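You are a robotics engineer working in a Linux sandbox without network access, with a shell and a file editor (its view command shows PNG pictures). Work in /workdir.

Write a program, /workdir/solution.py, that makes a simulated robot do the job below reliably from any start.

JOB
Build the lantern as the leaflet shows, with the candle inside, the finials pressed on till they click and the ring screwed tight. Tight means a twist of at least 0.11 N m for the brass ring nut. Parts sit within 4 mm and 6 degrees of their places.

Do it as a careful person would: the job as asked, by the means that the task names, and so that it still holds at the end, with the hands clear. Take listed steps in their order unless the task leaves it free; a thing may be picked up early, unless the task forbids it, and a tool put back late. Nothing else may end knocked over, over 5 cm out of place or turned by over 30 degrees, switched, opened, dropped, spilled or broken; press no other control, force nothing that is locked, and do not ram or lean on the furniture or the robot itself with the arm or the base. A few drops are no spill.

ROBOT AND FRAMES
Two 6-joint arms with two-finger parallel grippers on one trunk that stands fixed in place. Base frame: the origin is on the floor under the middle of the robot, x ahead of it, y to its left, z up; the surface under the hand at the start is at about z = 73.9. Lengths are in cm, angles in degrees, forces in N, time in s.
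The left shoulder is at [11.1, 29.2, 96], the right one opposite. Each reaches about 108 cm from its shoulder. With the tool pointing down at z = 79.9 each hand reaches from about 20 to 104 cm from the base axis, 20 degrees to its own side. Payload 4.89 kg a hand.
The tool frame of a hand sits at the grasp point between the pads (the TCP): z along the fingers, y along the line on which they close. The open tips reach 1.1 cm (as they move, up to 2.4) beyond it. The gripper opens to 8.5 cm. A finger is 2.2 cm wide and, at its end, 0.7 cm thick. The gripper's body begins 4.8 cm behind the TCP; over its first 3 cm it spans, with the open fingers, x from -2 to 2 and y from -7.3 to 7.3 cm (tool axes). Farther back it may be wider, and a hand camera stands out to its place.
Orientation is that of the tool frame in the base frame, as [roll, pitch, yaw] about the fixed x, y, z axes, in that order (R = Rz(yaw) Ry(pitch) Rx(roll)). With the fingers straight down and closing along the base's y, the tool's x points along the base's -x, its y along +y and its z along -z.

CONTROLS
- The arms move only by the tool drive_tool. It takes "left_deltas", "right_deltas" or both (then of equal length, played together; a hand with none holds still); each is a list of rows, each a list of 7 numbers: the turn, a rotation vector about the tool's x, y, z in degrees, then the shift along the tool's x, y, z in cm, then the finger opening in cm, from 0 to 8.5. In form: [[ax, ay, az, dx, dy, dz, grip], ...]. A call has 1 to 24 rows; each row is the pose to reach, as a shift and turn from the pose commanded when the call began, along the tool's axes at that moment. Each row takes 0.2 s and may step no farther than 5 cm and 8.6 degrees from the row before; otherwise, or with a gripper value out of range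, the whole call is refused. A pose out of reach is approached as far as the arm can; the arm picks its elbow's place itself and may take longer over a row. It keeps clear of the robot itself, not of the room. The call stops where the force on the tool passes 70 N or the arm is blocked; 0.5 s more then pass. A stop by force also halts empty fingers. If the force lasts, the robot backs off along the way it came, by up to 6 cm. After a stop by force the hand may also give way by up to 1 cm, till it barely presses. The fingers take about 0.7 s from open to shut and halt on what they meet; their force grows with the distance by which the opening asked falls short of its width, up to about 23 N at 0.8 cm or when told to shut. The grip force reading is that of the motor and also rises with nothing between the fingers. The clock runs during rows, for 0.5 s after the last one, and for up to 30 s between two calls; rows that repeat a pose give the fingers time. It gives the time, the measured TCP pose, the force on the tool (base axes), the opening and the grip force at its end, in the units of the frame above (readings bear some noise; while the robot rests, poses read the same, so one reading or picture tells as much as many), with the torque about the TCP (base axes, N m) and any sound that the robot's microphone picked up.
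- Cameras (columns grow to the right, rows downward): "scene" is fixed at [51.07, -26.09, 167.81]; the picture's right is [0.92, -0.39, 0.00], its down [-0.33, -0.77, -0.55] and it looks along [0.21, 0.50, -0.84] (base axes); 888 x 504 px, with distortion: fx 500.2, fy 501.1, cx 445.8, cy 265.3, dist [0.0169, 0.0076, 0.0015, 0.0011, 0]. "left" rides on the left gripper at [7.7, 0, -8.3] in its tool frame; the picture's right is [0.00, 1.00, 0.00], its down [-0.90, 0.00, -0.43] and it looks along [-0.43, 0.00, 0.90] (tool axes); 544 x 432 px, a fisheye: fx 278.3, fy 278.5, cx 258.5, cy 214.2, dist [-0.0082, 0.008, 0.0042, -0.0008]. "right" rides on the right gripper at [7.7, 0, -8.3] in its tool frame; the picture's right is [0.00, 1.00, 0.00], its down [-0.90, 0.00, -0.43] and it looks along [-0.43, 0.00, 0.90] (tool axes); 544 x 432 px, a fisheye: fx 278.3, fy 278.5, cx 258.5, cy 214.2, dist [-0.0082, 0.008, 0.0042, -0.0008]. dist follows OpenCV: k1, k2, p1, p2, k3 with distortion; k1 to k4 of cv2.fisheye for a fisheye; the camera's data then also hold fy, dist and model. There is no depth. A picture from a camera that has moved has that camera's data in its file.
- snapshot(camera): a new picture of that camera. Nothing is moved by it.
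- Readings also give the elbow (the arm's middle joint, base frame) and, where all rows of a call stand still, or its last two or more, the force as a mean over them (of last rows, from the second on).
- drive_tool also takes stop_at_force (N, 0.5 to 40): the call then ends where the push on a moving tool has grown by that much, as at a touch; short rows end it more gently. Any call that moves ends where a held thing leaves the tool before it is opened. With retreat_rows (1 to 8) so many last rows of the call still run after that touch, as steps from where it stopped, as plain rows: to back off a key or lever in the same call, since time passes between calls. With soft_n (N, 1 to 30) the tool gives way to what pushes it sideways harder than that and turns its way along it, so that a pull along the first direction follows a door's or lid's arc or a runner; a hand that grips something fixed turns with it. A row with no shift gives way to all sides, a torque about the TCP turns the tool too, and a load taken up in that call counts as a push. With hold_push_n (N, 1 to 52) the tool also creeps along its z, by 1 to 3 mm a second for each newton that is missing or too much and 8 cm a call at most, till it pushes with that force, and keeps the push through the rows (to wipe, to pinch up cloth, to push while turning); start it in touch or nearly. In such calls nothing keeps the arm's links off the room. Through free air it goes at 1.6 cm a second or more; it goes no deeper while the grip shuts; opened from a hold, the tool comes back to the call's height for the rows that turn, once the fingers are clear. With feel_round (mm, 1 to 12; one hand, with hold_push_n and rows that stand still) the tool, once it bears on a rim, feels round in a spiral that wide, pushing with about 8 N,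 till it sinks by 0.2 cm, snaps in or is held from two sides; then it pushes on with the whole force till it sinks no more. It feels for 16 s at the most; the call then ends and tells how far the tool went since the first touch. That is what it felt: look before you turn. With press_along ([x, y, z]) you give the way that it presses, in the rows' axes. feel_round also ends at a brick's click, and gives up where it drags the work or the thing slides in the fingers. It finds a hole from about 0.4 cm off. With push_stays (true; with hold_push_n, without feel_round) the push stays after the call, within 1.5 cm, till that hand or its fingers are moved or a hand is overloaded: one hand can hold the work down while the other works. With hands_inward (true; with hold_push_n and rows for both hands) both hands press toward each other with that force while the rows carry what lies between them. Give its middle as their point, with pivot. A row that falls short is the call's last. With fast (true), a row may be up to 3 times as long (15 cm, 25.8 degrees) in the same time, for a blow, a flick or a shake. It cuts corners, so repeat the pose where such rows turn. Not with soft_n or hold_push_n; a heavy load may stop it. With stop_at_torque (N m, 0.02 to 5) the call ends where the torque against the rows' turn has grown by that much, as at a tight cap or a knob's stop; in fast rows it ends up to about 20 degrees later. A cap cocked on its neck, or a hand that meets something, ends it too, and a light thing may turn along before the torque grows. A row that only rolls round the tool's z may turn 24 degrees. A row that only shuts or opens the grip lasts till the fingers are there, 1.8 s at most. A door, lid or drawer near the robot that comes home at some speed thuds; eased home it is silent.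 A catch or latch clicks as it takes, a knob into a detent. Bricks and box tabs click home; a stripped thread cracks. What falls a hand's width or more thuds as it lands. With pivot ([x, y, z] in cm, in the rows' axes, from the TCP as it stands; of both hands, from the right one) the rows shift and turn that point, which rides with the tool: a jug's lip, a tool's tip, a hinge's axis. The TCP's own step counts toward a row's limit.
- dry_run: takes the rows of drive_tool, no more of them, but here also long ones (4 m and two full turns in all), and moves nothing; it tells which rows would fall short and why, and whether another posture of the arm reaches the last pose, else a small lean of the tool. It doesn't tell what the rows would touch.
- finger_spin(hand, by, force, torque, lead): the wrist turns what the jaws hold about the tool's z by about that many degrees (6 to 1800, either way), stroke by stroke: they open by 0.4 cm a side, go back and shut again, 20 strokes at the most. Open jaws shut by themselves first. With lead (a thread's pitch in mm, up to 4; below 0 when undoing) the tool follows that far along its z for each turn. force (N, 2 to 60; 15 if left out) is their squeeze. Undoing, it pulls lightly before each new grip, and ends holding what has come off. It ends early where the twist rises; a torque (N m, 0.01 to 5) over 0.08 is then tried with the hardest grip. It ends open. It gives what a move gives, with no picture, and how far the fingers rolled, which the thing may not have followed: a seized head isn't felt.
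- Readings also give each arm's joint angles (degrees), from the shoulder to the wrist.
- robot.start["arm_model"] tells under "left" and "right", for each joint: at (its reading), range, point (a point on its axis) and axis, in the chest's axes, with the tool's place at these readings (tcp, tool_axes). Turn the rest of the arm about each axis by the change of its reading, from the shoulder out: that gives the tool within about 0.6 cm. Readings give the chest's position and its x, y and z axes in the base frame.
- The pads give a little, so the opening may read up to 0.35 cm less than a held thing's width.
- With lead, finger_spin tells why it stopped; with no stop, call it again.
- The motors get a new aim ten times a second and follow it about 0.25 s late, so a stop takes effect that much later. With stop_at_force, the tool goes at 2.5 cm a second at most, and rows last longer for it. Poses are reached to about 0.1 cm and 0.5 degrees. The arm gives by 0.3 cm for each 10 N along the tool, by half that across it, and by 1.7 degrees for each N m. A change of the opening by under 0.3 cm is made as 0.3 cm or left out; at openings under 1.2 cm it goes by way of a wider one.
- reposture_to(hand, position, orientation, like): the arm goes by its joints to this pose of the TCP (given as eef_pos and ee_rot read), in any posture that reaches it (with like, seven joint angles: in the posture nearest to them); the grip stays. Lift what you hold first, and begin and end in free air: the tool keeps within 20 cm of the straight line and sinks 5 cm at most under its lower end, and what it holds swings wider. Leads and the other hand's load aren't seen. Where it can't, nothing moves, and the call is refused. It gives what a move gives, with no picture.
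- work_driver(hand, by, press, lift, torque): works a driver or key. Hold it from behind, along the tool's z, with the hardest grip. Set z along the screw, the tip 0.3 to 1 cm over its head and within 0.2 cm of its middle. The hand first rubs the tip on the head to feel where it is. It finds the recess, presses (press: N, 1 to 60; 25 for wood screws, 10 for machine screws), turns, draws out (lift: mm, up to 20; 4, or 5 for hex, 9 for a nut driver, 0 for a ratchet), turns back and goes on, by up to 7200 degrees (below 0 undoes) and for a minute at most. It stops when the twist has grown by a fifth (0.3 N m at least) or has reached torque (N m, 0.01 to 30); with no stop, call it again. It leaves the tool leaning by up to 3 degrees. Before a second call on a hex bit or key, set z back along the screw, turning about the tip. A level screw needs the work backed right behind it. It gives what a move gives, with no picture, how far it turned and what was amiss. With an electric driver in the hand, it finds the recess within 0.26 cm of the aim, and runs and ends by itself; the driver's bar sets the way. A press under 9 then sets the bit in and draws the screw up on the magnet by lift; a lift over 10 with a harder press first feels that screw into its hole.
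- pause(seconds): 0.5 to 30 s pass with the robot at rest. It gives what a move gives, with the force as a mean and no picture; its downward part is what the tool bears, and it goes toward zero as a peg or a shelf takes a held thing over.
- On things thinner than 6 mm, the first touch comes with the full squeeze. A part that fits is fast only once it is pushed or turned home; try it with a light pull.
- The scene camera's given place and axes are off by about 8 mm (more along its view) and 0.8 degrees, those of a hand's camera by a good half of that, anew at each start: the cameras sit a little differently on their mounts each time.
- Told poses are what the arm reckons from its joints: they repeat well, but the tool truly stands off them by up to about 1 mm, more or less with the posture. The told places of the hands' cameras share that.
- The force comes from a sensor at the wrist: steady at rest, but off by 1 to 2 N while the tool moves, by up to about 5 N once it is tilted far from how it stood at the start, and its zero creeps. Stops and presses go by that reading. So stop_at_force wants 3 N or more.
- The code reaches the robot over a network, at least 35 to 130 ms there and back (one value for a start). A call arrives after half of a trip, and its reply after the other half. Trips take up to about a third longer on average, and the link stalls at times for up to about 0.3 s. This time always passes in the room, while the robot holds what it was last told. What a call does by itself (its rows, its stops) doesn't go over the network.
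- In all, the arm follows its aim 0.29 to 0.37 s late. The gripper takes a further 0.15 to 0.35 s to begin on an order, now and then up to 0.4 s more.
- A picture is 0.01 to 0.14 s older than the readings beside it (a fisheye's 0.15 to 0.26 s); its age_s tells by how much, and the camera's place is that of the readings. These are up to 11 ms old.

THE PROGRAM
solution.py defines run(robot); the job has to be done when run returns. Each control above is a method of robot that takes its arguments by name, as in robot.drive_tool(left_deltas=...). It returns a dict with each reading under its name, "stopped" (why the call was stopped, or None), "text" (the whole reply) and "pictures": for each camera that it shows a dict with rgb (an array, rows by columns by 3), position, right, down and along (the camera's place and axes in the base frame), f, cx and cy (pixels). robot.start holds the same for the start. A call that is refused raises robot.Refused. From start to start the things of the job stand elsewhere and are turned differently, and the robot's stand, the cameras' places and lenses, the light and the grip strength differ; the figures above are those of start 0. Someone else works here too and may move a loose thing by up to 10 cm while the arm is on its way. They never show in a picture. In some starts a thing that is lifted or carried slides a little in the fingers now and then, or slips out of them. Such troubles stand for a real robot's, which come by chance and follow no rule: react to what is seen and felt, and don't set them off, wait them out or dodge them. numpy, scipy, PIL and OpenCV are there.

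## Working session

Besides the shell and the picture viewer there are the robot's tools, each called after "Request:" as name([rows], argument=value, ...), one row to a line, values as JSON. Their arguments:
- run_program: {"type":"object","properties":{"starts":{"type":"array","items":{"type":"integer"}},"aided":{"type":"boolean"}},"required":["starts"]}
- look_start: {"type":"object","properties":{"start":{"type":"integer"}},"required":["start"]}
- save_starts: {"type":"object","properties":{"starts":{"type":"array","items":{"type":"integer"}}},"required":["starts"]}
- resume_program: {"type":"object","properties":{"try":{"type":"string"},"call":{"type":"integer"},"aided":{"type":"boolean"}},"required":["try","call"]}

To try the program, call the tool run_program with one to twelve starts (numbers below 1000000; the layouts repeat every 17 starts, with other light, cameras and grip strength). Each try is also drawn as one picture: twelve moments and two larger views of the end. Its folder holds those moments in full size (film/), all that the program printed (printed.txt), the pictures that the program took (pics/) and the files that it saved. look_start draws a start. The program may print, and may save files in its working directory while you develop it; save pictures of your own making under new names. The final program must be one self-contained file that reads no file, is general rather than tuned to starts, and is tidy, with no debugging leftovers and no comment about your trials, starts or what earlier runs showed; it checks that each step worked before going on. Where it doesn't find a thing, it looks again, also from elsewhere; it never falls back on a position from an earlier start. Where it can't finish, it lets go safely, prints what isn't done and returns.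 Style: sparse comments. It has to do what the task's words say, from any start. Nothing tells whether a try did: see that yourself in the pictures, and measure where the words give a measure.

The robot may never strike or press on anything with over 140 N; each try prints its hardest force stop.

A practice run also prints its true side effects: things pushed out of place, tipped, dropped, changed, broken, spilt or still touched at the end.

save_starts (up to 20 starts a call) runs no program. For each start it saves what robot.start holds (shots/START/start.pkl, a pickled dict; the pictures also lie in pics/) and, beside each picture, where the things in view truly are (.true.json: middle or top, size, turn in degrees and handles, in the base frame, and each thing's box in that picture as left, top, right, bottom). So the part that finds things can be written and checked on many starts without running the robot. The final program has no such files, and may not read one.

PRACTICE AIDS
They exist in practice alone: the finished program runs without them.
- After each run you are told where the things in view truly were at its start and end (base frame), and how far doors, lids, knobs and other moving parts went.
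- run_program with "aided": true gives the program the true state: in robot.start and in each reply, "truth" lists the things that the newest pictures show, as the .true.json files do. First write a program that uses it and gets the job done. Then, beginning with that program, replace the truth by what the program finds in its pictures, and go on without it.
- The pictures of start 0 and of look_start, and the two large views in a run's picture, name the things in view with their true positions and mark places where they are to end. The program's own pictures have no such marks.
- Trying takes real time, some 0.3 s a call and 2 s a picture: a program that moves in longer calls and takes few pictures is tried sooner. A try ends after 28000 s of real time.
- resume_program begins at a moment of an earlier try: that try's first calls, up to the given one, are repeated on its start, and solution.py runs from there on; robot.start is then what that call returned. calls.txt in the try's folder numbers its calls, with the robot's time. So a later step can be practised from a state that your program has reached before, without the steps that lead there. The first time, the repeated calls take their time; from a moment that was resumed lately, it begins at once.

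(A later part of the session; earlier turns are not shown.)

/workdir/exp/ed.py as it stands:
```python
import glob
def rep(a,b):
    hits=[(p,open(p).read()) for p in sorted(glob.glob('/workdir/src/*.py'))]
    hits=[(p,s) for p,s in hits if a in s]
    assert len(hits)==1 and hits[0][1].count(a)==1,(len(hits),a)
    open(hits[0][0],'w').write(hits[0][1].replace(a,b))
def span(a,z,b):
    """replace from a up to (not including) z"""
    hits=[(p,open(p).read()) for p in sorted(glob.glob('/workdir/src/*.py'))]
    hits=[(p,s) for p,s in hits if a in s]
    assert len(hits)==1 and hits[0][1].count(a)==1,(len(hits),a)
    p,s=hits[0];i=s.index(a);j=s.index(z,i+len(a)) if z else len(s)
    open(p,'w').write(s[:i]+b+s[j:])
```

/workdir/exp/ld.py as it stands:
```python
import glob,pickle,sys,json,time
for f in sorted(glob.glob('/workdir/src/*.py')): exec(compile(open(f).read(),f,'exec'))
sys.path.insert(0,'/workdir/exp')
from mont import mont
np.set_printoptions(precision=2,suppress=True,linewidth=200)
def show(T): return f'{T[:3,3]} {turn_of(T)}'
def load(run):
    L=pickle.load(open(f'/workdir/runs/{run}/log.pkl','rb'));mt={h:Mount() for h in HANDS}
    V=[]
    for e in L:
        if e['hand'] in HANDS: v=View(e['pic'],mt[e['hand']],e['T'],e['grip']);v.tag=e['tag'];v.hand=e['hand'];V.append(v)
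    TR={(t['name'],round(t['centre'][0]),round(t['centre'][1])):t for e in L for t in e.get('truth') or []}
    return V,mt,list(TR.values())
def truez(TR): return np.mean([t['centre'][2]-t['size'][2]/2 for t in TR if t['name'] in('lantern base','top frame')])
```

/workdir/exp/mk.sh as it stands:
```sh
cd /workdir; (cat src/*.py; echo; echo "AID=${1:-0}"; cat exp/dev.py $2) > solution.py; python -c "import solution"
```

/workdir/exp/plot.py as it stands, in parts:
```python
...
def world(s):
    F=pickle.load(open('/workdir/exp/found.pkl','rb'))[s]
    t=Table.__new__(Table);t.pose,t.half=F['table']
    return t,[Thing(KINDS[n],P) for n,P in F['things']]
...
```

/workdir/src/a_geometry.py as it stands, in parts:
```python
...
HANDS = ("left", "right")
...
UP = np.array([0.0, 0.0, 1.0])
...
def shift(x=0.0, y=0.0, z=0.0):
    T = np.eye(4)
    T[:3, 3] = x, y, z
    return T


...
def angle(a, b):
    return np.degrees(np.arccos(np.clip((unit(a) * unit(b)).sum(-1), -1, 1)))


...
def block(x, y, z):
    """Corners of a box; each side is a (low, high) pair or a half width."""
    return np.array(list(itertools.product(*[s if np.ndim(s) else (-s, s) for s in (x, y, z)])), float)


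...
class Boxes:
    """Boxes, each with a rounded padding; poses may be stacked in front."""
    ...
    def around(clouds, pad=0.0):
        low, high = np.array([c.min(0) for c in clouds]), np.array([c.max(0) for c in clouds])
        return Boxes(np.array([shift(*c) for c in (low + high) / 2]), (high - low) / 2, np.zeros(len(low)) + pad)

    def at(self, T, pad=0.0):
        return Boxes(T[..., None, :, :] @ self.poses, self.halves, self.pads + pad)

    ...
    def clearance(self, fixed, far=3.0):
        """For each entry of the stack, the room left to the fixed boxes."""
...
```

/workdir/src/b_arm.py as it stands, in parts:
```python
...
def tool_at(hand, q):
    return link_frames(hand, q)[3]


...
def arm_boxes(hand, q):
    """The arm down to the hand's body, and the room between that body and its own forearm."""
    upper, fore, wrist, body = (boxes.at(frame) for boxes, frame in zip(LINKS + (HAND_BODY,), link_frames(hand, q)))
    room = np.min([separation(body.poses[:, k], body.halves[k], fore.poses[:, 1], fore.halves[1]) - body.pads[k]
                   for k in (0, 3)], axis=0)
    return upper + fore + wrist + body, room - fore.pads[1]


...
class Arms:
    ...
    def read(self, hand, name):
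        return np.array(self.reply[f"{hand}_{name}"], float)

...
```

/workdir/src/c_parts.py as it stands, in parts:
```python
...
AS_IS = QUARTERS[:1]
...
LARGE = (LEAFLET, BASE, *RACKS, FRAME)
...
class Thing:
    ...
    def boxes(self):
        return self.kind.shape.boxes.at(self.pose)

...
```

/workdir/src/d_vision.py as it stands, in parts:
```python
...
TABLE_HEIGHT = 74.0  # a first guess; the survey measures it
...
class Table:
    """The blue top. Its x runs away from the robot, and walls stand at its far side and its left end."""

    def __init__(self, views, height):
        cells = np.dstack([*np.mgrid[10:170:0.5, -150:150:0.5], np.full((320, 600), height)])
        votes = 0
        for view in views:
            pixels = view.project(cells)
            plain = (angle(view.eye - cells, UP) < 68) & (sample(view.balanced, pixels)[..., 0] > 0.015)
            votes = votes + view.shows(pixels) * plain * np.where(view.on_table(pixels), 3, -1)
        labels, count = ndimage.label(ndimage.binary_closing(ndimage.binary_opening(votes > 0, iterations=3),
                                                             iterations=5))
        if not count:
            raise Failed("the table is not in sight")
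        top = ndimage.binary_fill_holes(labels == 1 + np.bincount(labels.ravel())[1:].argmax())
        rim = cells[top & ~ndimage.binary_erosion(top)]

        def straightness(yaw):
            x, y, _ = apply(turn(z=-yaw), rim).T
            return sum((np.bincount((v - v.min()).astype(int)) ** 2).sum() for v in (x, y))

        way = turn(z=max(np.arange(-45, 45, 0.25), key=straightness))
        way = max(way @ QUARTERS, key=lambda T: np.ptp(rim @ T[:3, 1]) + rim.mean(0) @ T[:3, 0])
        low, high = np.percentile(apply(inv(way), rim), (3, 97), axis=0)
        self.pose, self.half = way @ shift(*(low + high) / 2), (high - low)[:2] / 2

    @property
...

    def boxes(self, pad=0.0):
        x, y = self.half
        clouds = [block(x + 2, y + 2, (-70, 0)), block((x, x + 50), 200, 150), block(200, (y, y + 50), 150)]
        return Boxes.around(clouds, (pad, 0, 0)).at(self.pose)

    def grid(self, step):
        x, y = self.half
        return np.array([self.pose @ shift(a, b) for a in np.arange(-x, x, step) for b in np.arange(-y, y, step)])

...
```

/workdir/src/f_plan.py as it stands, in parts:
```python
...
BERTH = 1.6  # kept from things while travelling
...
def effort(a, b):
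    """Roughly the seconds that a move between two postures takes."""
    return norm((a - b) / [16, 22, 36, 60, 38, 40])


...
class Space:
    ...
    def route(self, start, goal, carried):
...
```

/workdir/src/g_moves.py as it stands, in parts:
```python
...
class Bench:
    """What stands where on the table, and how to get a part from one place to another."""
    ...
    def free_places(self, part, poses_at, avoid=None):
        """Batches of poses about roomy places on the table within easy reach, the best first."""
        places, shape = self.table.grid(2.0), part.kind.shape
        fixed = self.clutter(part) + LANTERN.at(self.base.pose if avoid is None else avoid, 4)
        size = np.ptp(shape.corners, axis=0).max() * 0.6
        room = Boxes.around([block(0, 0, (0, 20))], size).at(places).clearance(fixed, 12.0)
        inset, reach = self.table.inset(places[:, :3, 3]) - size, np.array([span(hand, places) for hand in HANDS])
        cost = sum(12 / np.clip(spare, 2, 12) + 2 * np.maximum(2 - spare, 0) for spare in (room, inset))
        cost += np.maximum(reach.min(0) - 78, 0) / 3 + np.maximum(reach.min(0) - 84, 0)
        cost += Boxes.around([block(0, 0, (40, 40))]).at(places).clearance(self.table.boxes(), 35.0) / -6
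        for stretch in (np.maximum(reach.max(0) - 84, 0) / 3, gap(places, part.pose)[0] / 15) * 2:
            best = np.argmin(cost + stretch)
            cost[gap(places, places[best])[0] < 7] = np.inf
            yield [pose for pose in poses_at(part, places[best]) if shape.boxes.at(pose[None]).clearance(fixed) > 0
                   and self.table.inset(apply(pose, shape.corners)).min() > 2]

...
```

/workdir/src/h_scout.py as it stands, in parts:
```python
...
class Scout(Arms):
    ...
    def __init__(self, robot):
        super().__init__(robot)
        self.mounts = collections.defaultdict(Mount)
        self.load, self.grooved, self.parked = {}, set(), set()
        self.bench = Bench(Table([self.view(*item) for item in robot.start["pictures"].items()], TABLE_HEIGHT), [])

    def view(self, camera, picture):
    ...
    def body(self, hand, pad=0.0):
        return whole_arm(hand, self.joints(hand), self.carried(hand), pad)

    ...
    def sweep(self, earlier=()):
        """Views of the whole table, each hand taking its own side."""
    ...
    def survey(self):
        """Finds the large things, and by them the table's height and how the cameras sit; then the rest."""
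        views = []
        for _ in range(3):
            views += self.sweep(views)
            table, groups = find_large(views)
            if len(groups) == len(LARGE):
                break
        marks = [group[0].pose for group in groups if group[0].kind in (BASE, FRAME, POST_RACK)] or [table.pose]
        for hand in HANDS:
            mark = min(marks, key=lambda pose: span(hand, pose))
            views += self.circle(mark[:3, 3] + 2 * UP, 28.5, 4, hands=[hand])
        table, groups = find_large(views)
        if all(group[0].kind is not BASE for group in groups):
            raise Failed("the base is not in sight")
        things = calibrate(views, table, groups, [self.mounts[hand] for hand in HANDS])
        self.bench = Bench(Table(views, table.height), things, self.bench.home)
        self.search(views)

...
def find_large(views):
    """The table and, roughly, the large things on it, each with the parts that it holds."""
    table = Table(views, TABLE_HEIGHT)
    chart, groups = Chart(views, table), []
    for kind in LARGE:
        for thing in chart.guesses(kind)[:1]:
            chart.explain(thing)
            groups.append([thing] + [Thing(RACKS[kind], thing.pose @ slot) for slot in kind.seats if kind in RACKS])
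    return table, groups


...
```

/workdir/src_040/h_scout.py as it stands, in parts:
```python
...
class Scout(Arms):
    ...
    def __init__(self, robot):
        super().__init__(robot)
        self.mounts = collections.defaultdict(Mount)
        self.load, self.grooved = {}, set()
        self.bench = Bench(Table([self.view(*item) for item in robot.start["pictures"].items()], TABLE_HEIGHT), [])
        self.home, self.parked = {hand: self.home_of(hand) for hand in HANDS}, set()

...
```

```bash
cd /workdir && cat > /tmp/e.py <<'E'
exec(open('/workdir/exp/ed.py').read())
rep('''    """The blue top. Its x runs away from the robot, and walls stand at its far side and its left end."""

    def __init__(self, views, height):''','''    """The blue top. Its x runs away from the robot, and walls stand at its far side and its left end.

    The doubt is how much nearer they may be than they seem."""

    def __init__(self, views, height, doubt=0.0):''')
rep('''        self.pose, self.half = way @ shift(*(low + high) / 2), (high - low)[:2] / 2
''','''        self.pose, self.half, self.doubt = way @ shift(*(low + high) / 2), (high - low)[:2] / 2, doubt
''')
rep('''        return Boxes.around(clouds, (pad, 0, 0)).at(self.pose)''','''        return Boxes.around(clouds, [pad] + [max(pad, 0) + self.doubt] * 2).at(self.pose)''')
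rep('''        self.bench = Bench(Table([self.view(*item) for item in robot.start["pictures"].items()], TABLE_HEIGHT), [])
''','''        views = [self.view(*item) for item in robot.start["pictures"].items()]
        self.bench = Bench(Table(views, TABLE_HEIGHT, doubt=10), [])
''')
rep('''            table, groups = find_large(views)
            if len(groups) == len(LARGE):''','''            table, groups = find_large(views)
            self.bench, self.parked = Bench(table, []), set()
            if len(groups) == len(LARGE):''')
rep('''        self.bench = Bench(Table(views, table.height), things, self.bench.home)
''','''        self.bench, self.parked = Bench(Table(views, table.height), things), set()
''')
rep('''    table = Table(views, TABLE_HEIGHT)
''','''    table = Table(views, TABLE_HEIGHT, doubt=1.5)
''')
E
python /tmp/e.py; sed -i 's/t=Table.__new__(Table);/t=Table.__new__(Table);t.doubt=0;/' exp/plot.py
cat > exp/t54.py <<'E'
exec(open('/workdir/exp/plot.py').read())
import multiprocessing as mp
TT=pickle.load(open('exp/tables.pkl','rb'))
class R: pass
class Fake(Scout):
    def __init__(s,r):
        s.Q=None;super().__init__(r);s.Q={h:Arms.joints(s,h) for h in HANDS};s.path=[];s.T=0
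    def joints(s,h): return s.Q[h] if s.Q else Arms.joints(s,h)
    def tool(s,h): return tool_at(h,s.Q[h]) if s.Q else Arms.tool(s,h)
    def follow(s,h,route,rest=0):
        for a,b in zip(route,route[1:]): s.path.append((h,np.linspace(a,b,20)));s.T+=effort(a,b)
        s.Q[h]=route[-1]
    def jaws(s,h,o): s.grip[h]=o
    def snap(s,h): v=R();v.tool=s.tool(h);v.hand=h;return v
def one(s):
    r=R();r.start=pickle.load(open(f'shots/{s}/start.pkl','rb'))
    sc=Fake(r);t=Table.__new__(Table);t.doubt=0;t.pose,t.half=TT[s%17][-1][1]
    W=t.boxes();W=Boxes(W.poses[1:],W.halves[1:],W.pads[1:]*0)
    st=arm_boxes('left',sc.Q['left'][None])[0].clearance(W,30.)[0]
    try: V=sc.sweep()
    except Failed as e: return f'{s} {s%17} FAILED {e} start {st:.1f}'
    c=min(arm_boxes(h,q)[0].clearance(W,30.).min() for h,q in sc.path)
    return f"{s} {s%17} {''.join(v.hand[0] for v in V)} lean {[int(angle(v.tool[:3,2],-UP)) for v in V]} start {st:.1f} wall {c:.1f} time {sc.T:.0f} home {sc.bench.home['left'][0]} {Bench(t,[]).home['left'][0]} {sc.bench.home['right'][0]}"
S=sorted((int(x.split('/')[1]) for x in glob.glob('shots/*/start.pkl')),key=lambda s:(s%17,s))
with mp.Pool(4) as p: print('\n'.join(p.map(one,S)))
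E
time OMP_NUM_THREADS=1 python exp/t54.py
```

```text
0 0 rrllllll lean [0, 14, 14, 14, 0, 15, 29, 14] start 18.8 wall 11.3 time 20 home -15.0 -15.0 -15.0
51 0 rrllllll lean [0, 14, 14, 14, 0, 14, 29, 14] start 15.2 wall 13.7 time 21 home -15.0 -15.0 -15.0
68 0 rrllllll lean [0, 14, 14, 14, 0, 14, 29, 15] start 21.4 wall 14.6 time 19 home -15.0 -15.0 -15.0
85 0 rrllllll lean [0, 14, 14, 14, 0, 30, 29, 14] start 18.4 wall 11.9 time 21 home -15.0 -15.0 -15.0
1 1 rrrrrrrr lean [14, 0, 0, 14, 29, 14, 30, 14] start 10.7 wall 10.7 time 16 home 30.0 5.0 -15.0
52 1 rrrrrrrr lean [15, 0, 0, 14, 29, 15, 29, 14] start 15.4 wall 14.0 time 16 home 25.0 5.0 -15.0
69 1 rrrrrrrr lean [14, 0, 0, 15, 29, 14, 30, 14] start 14.3 wall 14.3 time 17 home 30.0 5.0 -15.0
86 1 rrrrrrrr lean [14, 0, 0, 14, 29, 14, 29, 14] start 6.4 wall 6.4 time 16 home 30.0 5.0 -15.0
2 2 rrrrllll lean [0, 15, 14, 14, 14, 14, 29, 29] start 7.7 wall 7.7 time 20 home 10.0 0.0 -15.0
53 2 rrrr lean [14, 14, 14, 14] start 0.8 wall 0.8 time 12 home 10.0 0.0 -15.0
70 2 FAILED no free way for the left arm start 9.0
87 2 rrrr lean [0, 14, 14, 14] start 5.6 wall 5.6 time 12 home 10.0 0.0 -15.0
3 3 rrrrllll lean [0, 14, 30, 14, 14, 14, 30, 29] start 1.3 wall 1.3 time 20 home 0.0 -15.0 -15.0
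54 3 rrrrllll lean [0, 14, 29, 14, 14, 14, 29, 29] start 13.5 wall 13.5 time 19 home 0.0 -15.0 -15.0
71 3 rrrrllll lean [0, 14, 29, 15, 14, 14, 30, 29] start 8.3 wall 8.3 time 19 home 0.0 -15.0 -15.0
88 3 rrrrllll lean [0, 14, 29, 14, 14, 14, 29, 14] start 10.4 wall 10.4 time 20 home 0.0 -15.0 -15.0
4 4 rrrrllll lean [0, 14, 14, 14, 14, 15, 30, 14] start 11.3 wall 11.0 time 19 home -10.0 -15.0 -15.0
55 4 rrrrllll lean [0, 14, 29, 14, 14, 14, 29, 15] start 6.8 wall 6.8 time 20 home -5.0 -15.0 -15.0
72 4 rrrrllll lean [0, 14, 29, 14, 14, 14, 29, 14] start 9.4 wall 9.4 time 19 home -10.0 -15.0 -15.0
5 5 rrrrllll lean [0, 14, 29, 0, 14, 14, 29, 14] start 10.5 wall 10.5 time 23 home -5.0 -15.0 -15.0
56 5 rrrrllll lean [0, 14, 29, 14, 14, 14, 29, 14] start 10.6 wall 10.5 time 20 home -5.0 -15.0 -15.0
73 5 rrrrllll lean [0, 14, 29, 14, 14, 14, 29, 14] start 15.0 wall 13.1 time 22 home 0.0 -15.0 -15.0
6 6 rrllllll lean [0, 14, 30, 14, 0, 14, 29, 14] start 2.8 wall 2.8 time 22 home -10.0 -15.0 -15.0
57 6 rrr lean [0, 14, 14] start 2.7 wall 2.7 time 10 home -10.0 -15.0 -15.0
74 6 rr lean [0, 14] start 1.1 wall 1.1 time 9 home -10.0 -15.0 -15.0
7 7 rrrrllll lean [0, 14, 29, 14, 14, 14, 29, 14] start 2.8 wall 2.8 time 20 home 0.0 -15.0 -15.0
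58 7 rrrrllll lean [0, 14, 29, 14, 15, 14, 29, 30] start 2.9 wall 2.9 time 21 home 0.0 -15.0 -15.0
75 7 rrrrllll lean [0, 14, 29, 15, 15, 14, 29, 29] start 11.0 wall 11.0 time 21 home 0.0 -15.0 -15.0
8 8 rrrrllll lean [0, 14, 29, 14, 14, 14, 29, 29] start 6.7 wall 6.7 time 20 home 5.0 -10.0 -15.0
59 8 rrrrllll lean [0, 14, 29, 14, 14, 14, 29, 30] start 2.0 wall 2.0 time 20 home 5.0 -10.0 -15.0
76 8 rrrrllll lean [0, 15, 29, 14, 14, 14, 29, 14] start 9.2 wall 9.2 time 20 home 5.0 -10.0 -15.0
9 9 rrrrllll lean [0, 14, 14, 14, 14, 15, 29, 15] start 20.5 wall 13.3 time 23 home 0.0 -15.0 -15.0
43 9 rrrrllll lean [0, 14, 14, 14, 14, 29, 29, 14] start 19.7 wall 7.8 time 19 home -15.0 -15.0 -15.0
60 9 rrrrllll lean [0, 14, 14, 14, 14, 14, 29, 15] start 15.1 wall 13.2 time 23 home -5.0 -15.0 -15.0
77 9 rrrrllll lean [0, 14, 14, 14, 14, 15, 29, 14] start 14.4 wall 11.9 time 20 home -5.0 -15.0 -15.0
10 10 rrrrllll lean [0, 14, 29, 14, 14, 14, 29, 29] start 7.3 wall 7.3 time 19 home 0.0 -15.0 -15.0
61 10 rrrrllll lean [0, 14, 30, 15, 14, 14, 29, 14] start 14.1 wall 10.3 time 19 home -5.0 -15.0 -15.0
78 10 rrrrllll lean [0, 14, 29, 14, 14, 14, 29, 29] start 8.6 wall 8.6 time 19 home 0.0 -15.0 -15.0
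11 11 rrllllll lean [0, 14, 14, 15, 14, 14, 30, 29] start 8.4 wall 8.4 time 22 home -15.0 -15.0 -15.0
45 11 rrllllll lean [0, 14, 15, 14, 14, 14, 29, 14] start 9.4 wall 1.4 time 19 home -15.0 -15.0 -15.0
62 11 rrllllll lean [0, 14, 14, 15, 14, 15, 29, 29] start 7.4 wall 7.4 time 22 home -15.0 -15.0 -15.0
79 11 rrllllll lean [0, 14, 15, 14, 14, 14, 29, 14] start 8.1 wall 5.3 time 24 home -15.0 -15.0 -15.0
12 12 rrllllll lean [0, 14, 29, 14, 0, 14, 29, 14] start 10.1 wall 10.1 time 20 home -10.0 -15.0 -15.0
63 12 rrllllll lean [0, 14, 14, 14, 14, 14, 29, 14] start 7.7 wall 7.7 time 21 home -10.0 -15.0 -15.0
80 12 rrllllll lean [0, 14, 14, 14, 14, 14, 29, 29] start 4.1 wall 4.1 time 21 home -10.0 -15.0 -15.0
13 13 rrllllll lean [0, 15, 14, 14, 14, 14, 29, 14] start 3.3 wall 3.3 time 23 home -15.0 -15.0 -15.0
64 13 rrllllll lean [0, 14, 14, 14, 14, 14, 30, 30] start 11.0 wall 11.0 time 21 home -15.0 -15.0 -15.0
81 13 rrllllll lean [0, 14, 14, 14, 14, 15, 29, 14] start 0.4 wall 0.4 time 23 home -15.0 -15.0 -15.0
14 14 rrrr lean [0, 14, 29, 14] start 3.3 wall 3.3 time 12 home -5.0 -10.0 -15.0
65 14 rrrr lean [0, 14, 29, 14] start 2.8 wall 2.8 time 12 home -5.0 -10.0 -15.0
82 14 rrrr lean [0, 14, 29, 14] start 1.1 wall 1.1 time 12 home -5.0 -10.0 -15.0
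15 15 rrrrllll lean [0, 14, 14, 14, 14, 14, 29, 14] start 6.3 wall 6.3 time 20 home 0.0 -10.0 -15.0
66 15 rrrrllll lean [0, 14, 14, 14, 14, 14, 29, 14] start 3.3 wall 3.3 time 19 home 5.0 -10.0 -15.0
83 15 rrrrllll lean [0, 14, 14, 14, 14, 14, 29, 30] start 8.1 wall 8.1 time 24 home 5.0 -10.0 -15.0
16 16 rrllllll lean [0, 14, 14, 14, 14, 14, 29, 14] start 9.4 wall 8.1 time 21 home -15.0 -15.0 -15.0
67 16 rrllllll lean [0, 14, 29, 14, 0, 14, 29, 14] start 17.6 wall 13.2 time 20 home -15.0 -15.0 -15.0
84 16 rrllllll lean [0, 14, 29, 14, 0, 14, 30, 14] start 8.9 wall 8.9 time 20 home -15.0 -15.0 -15.0
real	0m17.797s
user	0m28.964s
sys	0m0.934s
```

```bash
cd /workdir && cat > /tmp/e.py <<'E'
exec(open('/workdir/exp/ed.py').read())
rep('''    def __init__(self, views, height, doubt=0.0):''','''    def __init__(self, views, height):''')
rep('''(high - low)[:2] / 2, doubt
''','''(high - low)[:2] / 2, 0.0
''')
span('''    def boxes(self, pad=0.0):
        x, y = self.half''','''    def grid(self, step):''','''    def walls(self, pad=0.0):
        x, y = self.half
        clouds = [block((x, x + 50), 200, 150), block(200, (y, y + 50), 150)]
        return Boxes.around(clouds, pad + self.doubt).at(self.pose)

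    def boxes(self, pad=0.0):
        return Boxes.around([block(*self.half + 2, (-70, 0))], pad).at(self.pose) + self.walls(max(pad, 0))

''')
rep('''        views = [self.view(*item) for item in robot.start["pictures"].items()]
        self.bench = Bench(Table(views, TABLE_HEIGHT, doubt=10), [])
''','''        self.take_up(Table([self.view(*item) for item in robot.start["pictures"].items()], TABLE_HEIGHT), [], doubt=12)

    def take_up(self, table, things, doubt=0.0):
        """Works at this table from now on. Its walls are at least as far off as the arms stand out."""
        table.doubt = max(min(self.body(hand).at(AS_IS).clearance(table.walls(BERTH), doubt)[0] for hand in HANDS), 0)
        self.bench, self.parked = Bench(table, things), set()
''')
rep('''        self.load, self.grooved, self.parked = {}, set(), set()
''','''        self.load, self.grooved = {}, set()
''')
rep('''            self.bench, self.parked = Bench(table, []), set()
''','''            self.take_up(table, [], doubt=2)
''')
rep('''        self.bench, self.parked = Bench(Table(views, table.height), things), set()
''','''        self.take_up(Table(views, table.height), things)
''')
rep('''    table = Table(views, TABLE_HEIGHT, doubt=1.5)
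''','''    table = Table(views, TABLE_HEIGHT)
''')
rep('''.clearance(self.table.boxes(), 35.0) / -6''','''.clearance(self.table.walls(), 35.0) / -6''')
E
python /tmp/e.py; sed -n '/^class Boxes/,/^class Convex/p' src/a_geometry.py; grep -n "def grid" -B3 -A3 src/d_vision.py
sed -i 's/home {sc.bench.home/doubt {sc.bench.table.doubt:.1f} home {sc.bench.home/; s/ lean {\[int(angle(v.tool\[:3,2\],-UP)) for v in V\]}//' exp/t54.py
time OMP_NUM_THREADS=1 python exp/t54.py | paste - - 
```

```text
class Boxes:
    """Boxes, each with a rounded padding; poses may be stacked in front."""

    def __init__(self, poses, halves, pads):
        self.poses, self.halves, self.pads = poses, halves, pads

    @staticmethod
    def around(clouds, pad=0.0):
        low, high = np.array([c.min(0) for c in clouds]), np.array([c.max(0) for c in clouds])
        return Boxes(np.array([shift(*c) for c in (low + high) / 2]), (high - low) / 2, np.zeros(len(low)) + pad)

    def at(self, T, pad=0.0):
        return Boxes(T[..., None, :, :] @ self.poses, self.halves, self.pads + pad)

    def __add__(self, other):
        return Boxes(np.concatenate([self.poses, other.poses], axis=-3),
                     np.vstack([self.halves, other.halves]), np.r_[self.pads, other.pads])

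    def clearance(self, fixed, far=3.0):
        """For each entry of the stack, the room left to the fixed boxes."""
        axes, out = fixed.poses[:, :3, :3], np.full(len(self.poses), far)
        local = self.poses[..., :3, 3] @ np.hstack(axes) - np.einsum("mi,mij->mj", fixed.poses[:, :3, 3], axes).ravel()
        outside = np.maximum(abs(local.reshape(*local.shape[:2], len(axes), 3)) - fixed.halves, 0)
        bound = (norm(self.halves) + self.pads)[:, None] + fixed.pads + far
        n, i, j = np.nonzero(np.einsum("...i,...i", outside, outside) < bound ** 2)
        room = separation(self.poses[n, i], self.halves[i], fixed.poses[j], fixed.halves[j])
        np.minimum.at(out, n, room - self.pads[i] - fixed.pads[j])
        return out


def separation(A, a, B, b):
    """A close lower bound on the distances between pairs of boxes."""
    axes = A[:, :3, :3].transpose(0, 2, 1) @ B[:, :3, :3]
    centre = near = np.einsum("ni,nij->nj", A[:, :3, 3] - B[:, :3, 3], B[:, :3, :3])
    for _ in range(3):
        inside = np.clip(np.einsum("nij,nj->ni", axes, np.clip(near, -b, b) - centre), -a, a)
        near = centre + np.einsum("ni,nij->nj", inside, axes)
    ways = [axes, axes * 0 + np.eye(3), (near - np.clip(near, -b, b))[:, None]] + [np.cross(axes, e) for e in np.eye(3)]
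    ways = unit(np.concatenate(ways, axis=1) + 1e-7)
    spans = (abs(ways) * b[..., None, :]).sum(-1) + (abs(ways @ axes.transpose(0, 2, 1)) * a[..., None, :]).sum(-1)
    return (abs(np.einsum("nki,ni->nk", ways, centre)) - spans).max(1)


class Convex:
156-    def boxes(self, pad=0.0):
157-        return Boxes.around([block(*self.half + 2, (-70, 0))], pad).at(self.pose) + self.walls(max(pad, 0))
158-
159:    def grid(self, step):
160-        x, y = self.half
161-        return np.array([self.pose @ shift(a, b) for a in np.arange(-x, x, step) for b in np.arange(-y, y, step)])
162-
0 0 rrllllll start 18.8 wall 14.4 time 19 doubt 12.0 home -15.0 -15.0 -15.0	51 0 rrllllll start 15.2 wall 15.2 time 20 doubt 11.0 home -15.0 -15.0 -15.0
68 0 rrllllll start 21.4 wall 20.4 time 18 doubt 12.0 home -15.0 -15.0 -15.0	85 0 rrllllll start 18.4 wall 18.4 time 21 doubt 12.0 home -15.0 -15.0 -15.0
1 1 rrrrrrrr start 10.7 wall 10.7 time 16 doubt 7.0 home 25.0 5.0 -15.0	52 1 rrrrrrrr start 15.4 wall 15.4 time 16 doubt 12.0 home 30.0 5.0 -15.0
69 1 rrrrrrrr start 14.3 wall 14.3 time 17 doubt 10.0 home 30.0 5.0 -15.0	86 1 rrrrrrrr start 6.4 wall 6.2 time 16 doubt 3.0 home 15.0 5.0 -15.0
2 2 rrrrllll start 7.7 wall 7.7 time 19 doubt 8.0 home 10.0 0.0 -15.0	53 2 rrrrllll start 0.8 wall 0.8 time 20 doubt 0.0 home 0.0 0.0 -15.0
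70 2 rrrrllll start 9.0 wall 8.9 time 18 doubt 7.0 home 10.0 0.0 -15.0	87 2 rrrrllll start 5.6 wall 5.6 time 20 doubt 4.0 home 5.0 0.0 -15.0
3 3 rrrrllll start 1.3 wall 1.3 time 20 doubt 0.0 home -15.0 -15.0 -15.0	54 3 rrrrllll start 13.5 wall 13.5 time 19 doubt 11.0 home 0.0 -15.0 -15.0
71 3 rrrrllll start 8.3 wall 8.3 time 20 doubt 7.0 home -5.0 -15.0 -15.0	88 3 rrrrllll start 10.4 wall 10.4 time 20 doubt 9.0 home -5.0 -15.0 -15.0
4 4 rrrrllll start 11.3 wall 11.3 time 19 doubt 11.0 home -5.0 -15.0 -15.0	55 4 rrrrllll start 6.8 wall 6.5 time 19 doubt 5.0 home -15.0 -15.0 -15.0
72 4 rrrrllll start 9.4 wall 9.4 time 19 doubt 10.0 home -10.0 -15.0 -15.0	5 5 rrrrllll start 10.5 wall 10.2 time 19 doubt 8.0 home -5.0 -15.0 -15.0
56 5 rrrrllll start 10.6 wall 10.5 time 20 doubt 10.0 home -5.0 -15.0 -15.0	73 5 rrrrllll start 15.0 wall 15.0 time 22 doubt 11.0 home 0.0 -15.0 -15.0
6 6 rrllllll start 2.8 wall 2.8 time 21 doubt 5.0 home -15.0 -15.0 -15.0	57 6 rrrlllll start 2.7 wall 2.6 time 23 doubt 1.0 home -15.0 -15.0 -15.0
74 6 rrllllll start 1.1 wall 1.1 time 20 doubt 0.0 home -15.0 -15.0 -15.0	7 7 rrrrllll start 2.8 wall 2.8 time 20 doubt 2.0 home -15.0 -15.0 -15.0
58 7 rrrrllll start 2.9 wall 2.9 time 20 doubt 0.0 home -15.0 -15.0 -15.0	75 7 rrrrllll start 11.0 wall 11.0 time 20 doubt 7.0 home 0.0 -15.0 -15.0
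8 8 rrrrllll start 6.7 wall 6.7 time 19 doubt 5.0 home 0.0 -10.0 -15.0	59 8 rrrrllll start 2.0 wall 2.0 time 19 doubt 0.0 home -10.0 -10.0 -15.0
76 8 rrrrllll start 9.2 wall 9.2 time 19 doubt 8.0 home 0.0 -10.0 -15.0	9 9 rrrrllll start 20.5 wall 15.9 time 22 doubt 12.0 home 0.0 -15.0 -15.0
43 9 rrrrllll start 19.7 wall 11.5 time 21 doubt 12.0 home -10.0 -15.0 -15.0	60 9 rrrrllll start 15.1 wall 15.1 time 22 doubt 12.0 home 0.0 -15.0 -15.0
77 9 rrrrllll start 14.4 wall 14.4 time 20 doubt 12.0 home -5.0 -15.0 -15.0	10 10 rrrrllll start 7.3 wall 7.3 time 19 doubt 5.0 home -10.0 -15.0 -15.0
61 10 rrrrllll start 14.1 wall 13.7 time 19 doubt 12.0 home 0.0 -15.0 -15.0	78 10 rrrrllll start 8.6 wall 8.6 time 20 doubt 7.0 home -5.0 -15.0 -15.0
11 11 rrllllll start 8.4 wall 8.4 time 21 doubt 6.0 home -15.0 -15.0 -15.0	45 11 rrllllll start 9.4 wall 3.0 time 21 doubt 12.0 home -15.0 -15.0 -15.0
62 11 rrllllll start 7.4 wall 7.4 time 20 doubt 7.0 home -15.0 -15.0 -15.0	79 11 rrllllll start 8.1 wall 7.9 time 24 doubt 12.0 home -15.0 -15.0 -15.0
12 12 rrllllll start 10.1 wall 9.9 time 19 doubt 8.0 home -15.0 -15.0 -15.0	63 12 rrllllll start 7.7 wall 7.7 time 19 doubt 6.0 home -15.0 -15.0 -15.0
80 12 rrllllll start 4.1 wall 4.1 time 20 doubt 1.0 home -15.0 -15.0 -15.0	13 13 rrllllll start 3.3 wall 3.3 time 21 doubt 2.0 home -15.0 -15.0 -15.0
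64 13 rrllllll start 11.0 wall 11.0 time 21 doubt 10.0 home -15.0 -15.0 -15.0	81 13 rrllllll start 0.4 wall 0.4 time 21 doubt 2.0 home -15.0 -15.0 -15.0
14 14 rrrrllll start 3.3 wall 3.3 time 20 doubt 2.0 home -5.0 -10.0 -15.0	65 14 rrrrllll start 2.8 wall 2.8 time 20 doubt 0.0 home -10.0 -10.0 -15.0
82 14 rrrrllll start 1.1 wall 1.1 time 20 doubt 0.0 home -10.0 -10.0 -15.0	15 15 rrrrllll start 6.3 wall 6.3 time 20 doubt 7.0 home -5.0 -10.0 -15.0
66 15 rrrrllll start 3.3 wall 3.3 time 19 doubt 2.0 home -10.0 -10.0 -15.0	83 15 rrrrllll start 8.1 wall 6.9 time 21 doubt 6.0 home 0.0 -10.0 -15.0
16 16 rrllllll start 9.4 wall 9.4 time 21 doubt 11.0 home -15.0 -15.0 -15.0	67 16 rrllllll start 17.6 wall 17.6 time 19 doubt 12.0 home -10.0 -15.0 -15.0
84 16 rrllllll start 8.9 wall 8.9 time 20 doubt 6.0 home -15.0 -15.0 -15.0	
real	0m8.207s
user	0m14.618s
sys	0m0.944s
```

```bash
cd /workdir && cat > /tmp/e.py <<'E'
exec(open('/workdir/exp/ed.py').read())
rep('''np.full(len(self.poses), far)''','''np.full(len(self.poses), far, float)''')
rep('''Boxes.around([block(0, 0, (40, 40))]).at(places)''','''Boxes.around([block(0, 0, 0)]).at(places)''')
E
python /tmp/e.py; python exp/lint.py; OMP_NUM_THREADS=1 python exp/t54.py | awk '{print $1,$3,$7}' | paste - - - - - - ; time OMP_NUM_THREADS=1 python exp/t47.py 2>&1 | tail -22 | cut -c1-200; sh exp/mk.sh 0 exp/drop.py; cat exp/drop.py
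```

```text
2105 lines; 0 over 120; max 120
0 rrllllll 14.4	51 rrllllll 15.2	68 rrllllll 20.4	85 rrllllll 18.4	1 rrrrrrrr 10.7	52 rrrrrrrr 15.4
69 rrrrrrrr 14.3	86 rrrrrrrr 6.2	2 rrrrllll 7.7	53 rrrrllll 0.8	70 rrrrllll 8.9	87 rrrrllll 5.6
3 rrrrllll 1.3	54 rrrrllll 13.5	71 rrrrllll 8.3	88 rrrrllll 10.4	4 rrrrllll 11.3	55 rrrrllll 6.8
72 rrrrllll 9.4	5 rrrrllll 10.5	56 rrrrllll 10.6	73 rrrrllll 15.0	6 rrllllll 2.8	57 rrrlllll 2.7
74 rrllllll 1.1	7 rrrrllll 2.8	58 rrrrllll 2.9	75 rrrrllll 11.0	8 rrrrllll 6.7	59 rrrrllll 2.0
76 rrrrllll 9.2	9 rrrrllll 15.9	43 rrrrllll 11.5	60 rrrrllll 15.1	77 rrrrllll 14.4	10 rrrrllll 7.3
61 rrrrllll 13.7	78 rrrrllll 8.6	11 rrllllll 8.4	45 rrllllll 3.0	62 rrllllll 7.4	79 rrllllll 7.9
12 rrllllll 10.1	63 rrllllll 7.7	80 rrllllll 4.1	13 rrllllll 3.3	64 rrllllll 11.0	81 rrllllll 0.4
14 rrrrllll 3.3	65 rrrrllll 2.8	82 rrrrllll 1.1	15 rrrrllll 6.3	66 rrrrllll 3.3	83 rrrrllll 8.1
16 rrllllll 9.4	67 rrllllll 17.6	84 rrllllll 8.9			
102 ca~ ba~ ca P4 N4 to fi fi fi fi~ fi ro ri~15 ri~ ri [13. 15. 19.] 15
103 ba~ ca P4 N4 to fi fi fi fi~16 fi ro ri~ ri [19. 24. 30.] 11
104 ca P4 N4 to fi fi~ fi fi~ fi fi~18 fi ro ri~ ri [12. 13. 14.] 19
105 ri~ ba~ ca P4 N4 to fi fi fi fi~ fi ro ri~ ri [14. 19. 24.] 16
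106 ba~ ca P4 N4 to fi fi fi fi~ fi ro ri~27 ri~ ri [14. 14. 19.] 15
107 ro~ ba~ ca P4 N4 to fi fi fi fi~ fi ro ri~ ri [12. 14. 14.] 13
108 to~ ba~ ca P4 N4 to fi fi fi~ fi fi~15 fi ro ri~ ri [11. 13. 14.] 15
109 to~ ba~ ca P4 N4 to fi fi fi~20 fi fi~ fi ro ri~ ri [13. 14. 18.] 19
110 ba~ ca P4 N4 to fi~ fi fi~ fi fi~ fi fi~ fi ro ri~ ri [18. 19. 24.] 26
111 to~ ba~ ca P4 N4 to fi fi fi fi ro ri~ ri [10. 13. 13.] 10
112 to~ ba~ ca P4 N4 to fi fi fi fi~ fi ro ri~ ri [10. 13. 14.] 14
113 to~ ba~ ca P4 N4 to fi fi fi fi~18 fi ro ri~ ri~ ri [10. 13. 14.] 14
114 to~ ba~ ca P4 N4 to fi fi fi fi~ fi ro ri~ ri [14. 14. 19.] 12
115 ca P4 N4 to fi fi~ fi fi~ fi fi~ fi ro ri~ ri [10. 14. 14.] 16
116 to~ ba~ ca P4 N4 to fi fi fi~ fi fi~ fi ro ri~ ri [10. 13. 14.] 16
117 to~ ba~ ca P4 N4 to fi fi fi~ fi fi~ fi ro ri~ ri~ ri [14. 14. 14.] 18
118 ba~ ca P4 N4 to fi fi fi fi~ fi ro ri~ ri [10. 13. 14.] 12
import zlib
_S={}
_call=Arms.call
def _dcall(s,control,**k):
    if 'rng' not in _S:
        r=_S['rng']=np.random.default_rng(zlib.crc32(s.robot.start['pictures']['scene']['rgb'].tobytes())+SEED)
        _S['todo']=[(n,int(r.integers(4 if n in('post','panel','finial') else 1))) for n,p in DROPS if r.random()<p]
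    if control=='drive_tool' and s.load and any(f.name=='go' for f in traceback.extract_stack()):
        (h,m),=s.load.items();n=m.part.kind.name;key=n,sum(t.kind is m.part.kind for t in s.bench.built)
        if (m.seats or n=='base') and key in _S['todo']:
            _S['todo'].remove(key);rows=k[h+'_deltas'];i=int(_S['rng'].integers(max(len(rows)-4,1)));rows=rows[:i+3]
            for row in rows[i:]: row[6]=min(s.width(h)+2,8.5)
            _call(s,control,**{h+'_deltas':rows});print('  FORCED',n,s.tool(h)[:3,3].round(),'c',s.robot.n+1)
            _call(s,control,**{h+'_deltas':[[0]*7]*2})
            raise Dropped('forced drop')
    return _call(s,control,**k)
Arms.call=_dcall
SEED=1
DROPS=[('base',.25),('candle',.15),('post',.7),('panel',.7),('top frame',1),('top frame',.6),('finial',.15),('roof',1),('roof',1),('ring nut',.15)]
real	7m22.700s
user	13m26.017s
sys	1m7.863s
```

```bash
cd /workdir && cat exp/mk.sh; sh exp/mk.sh 0; grep -c FORCED solution.py; rm -rf src_042; cp -r src src_042; df -h . | tail -1
```

```text
cd /workdir; (cat src/*.py; echo; echo "AID=${1:-0}"; cat exp/dev.py $2) > solution.py; python -c "import solution"
0
/dev/vda        252G  9.1G   73G  12% /
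```

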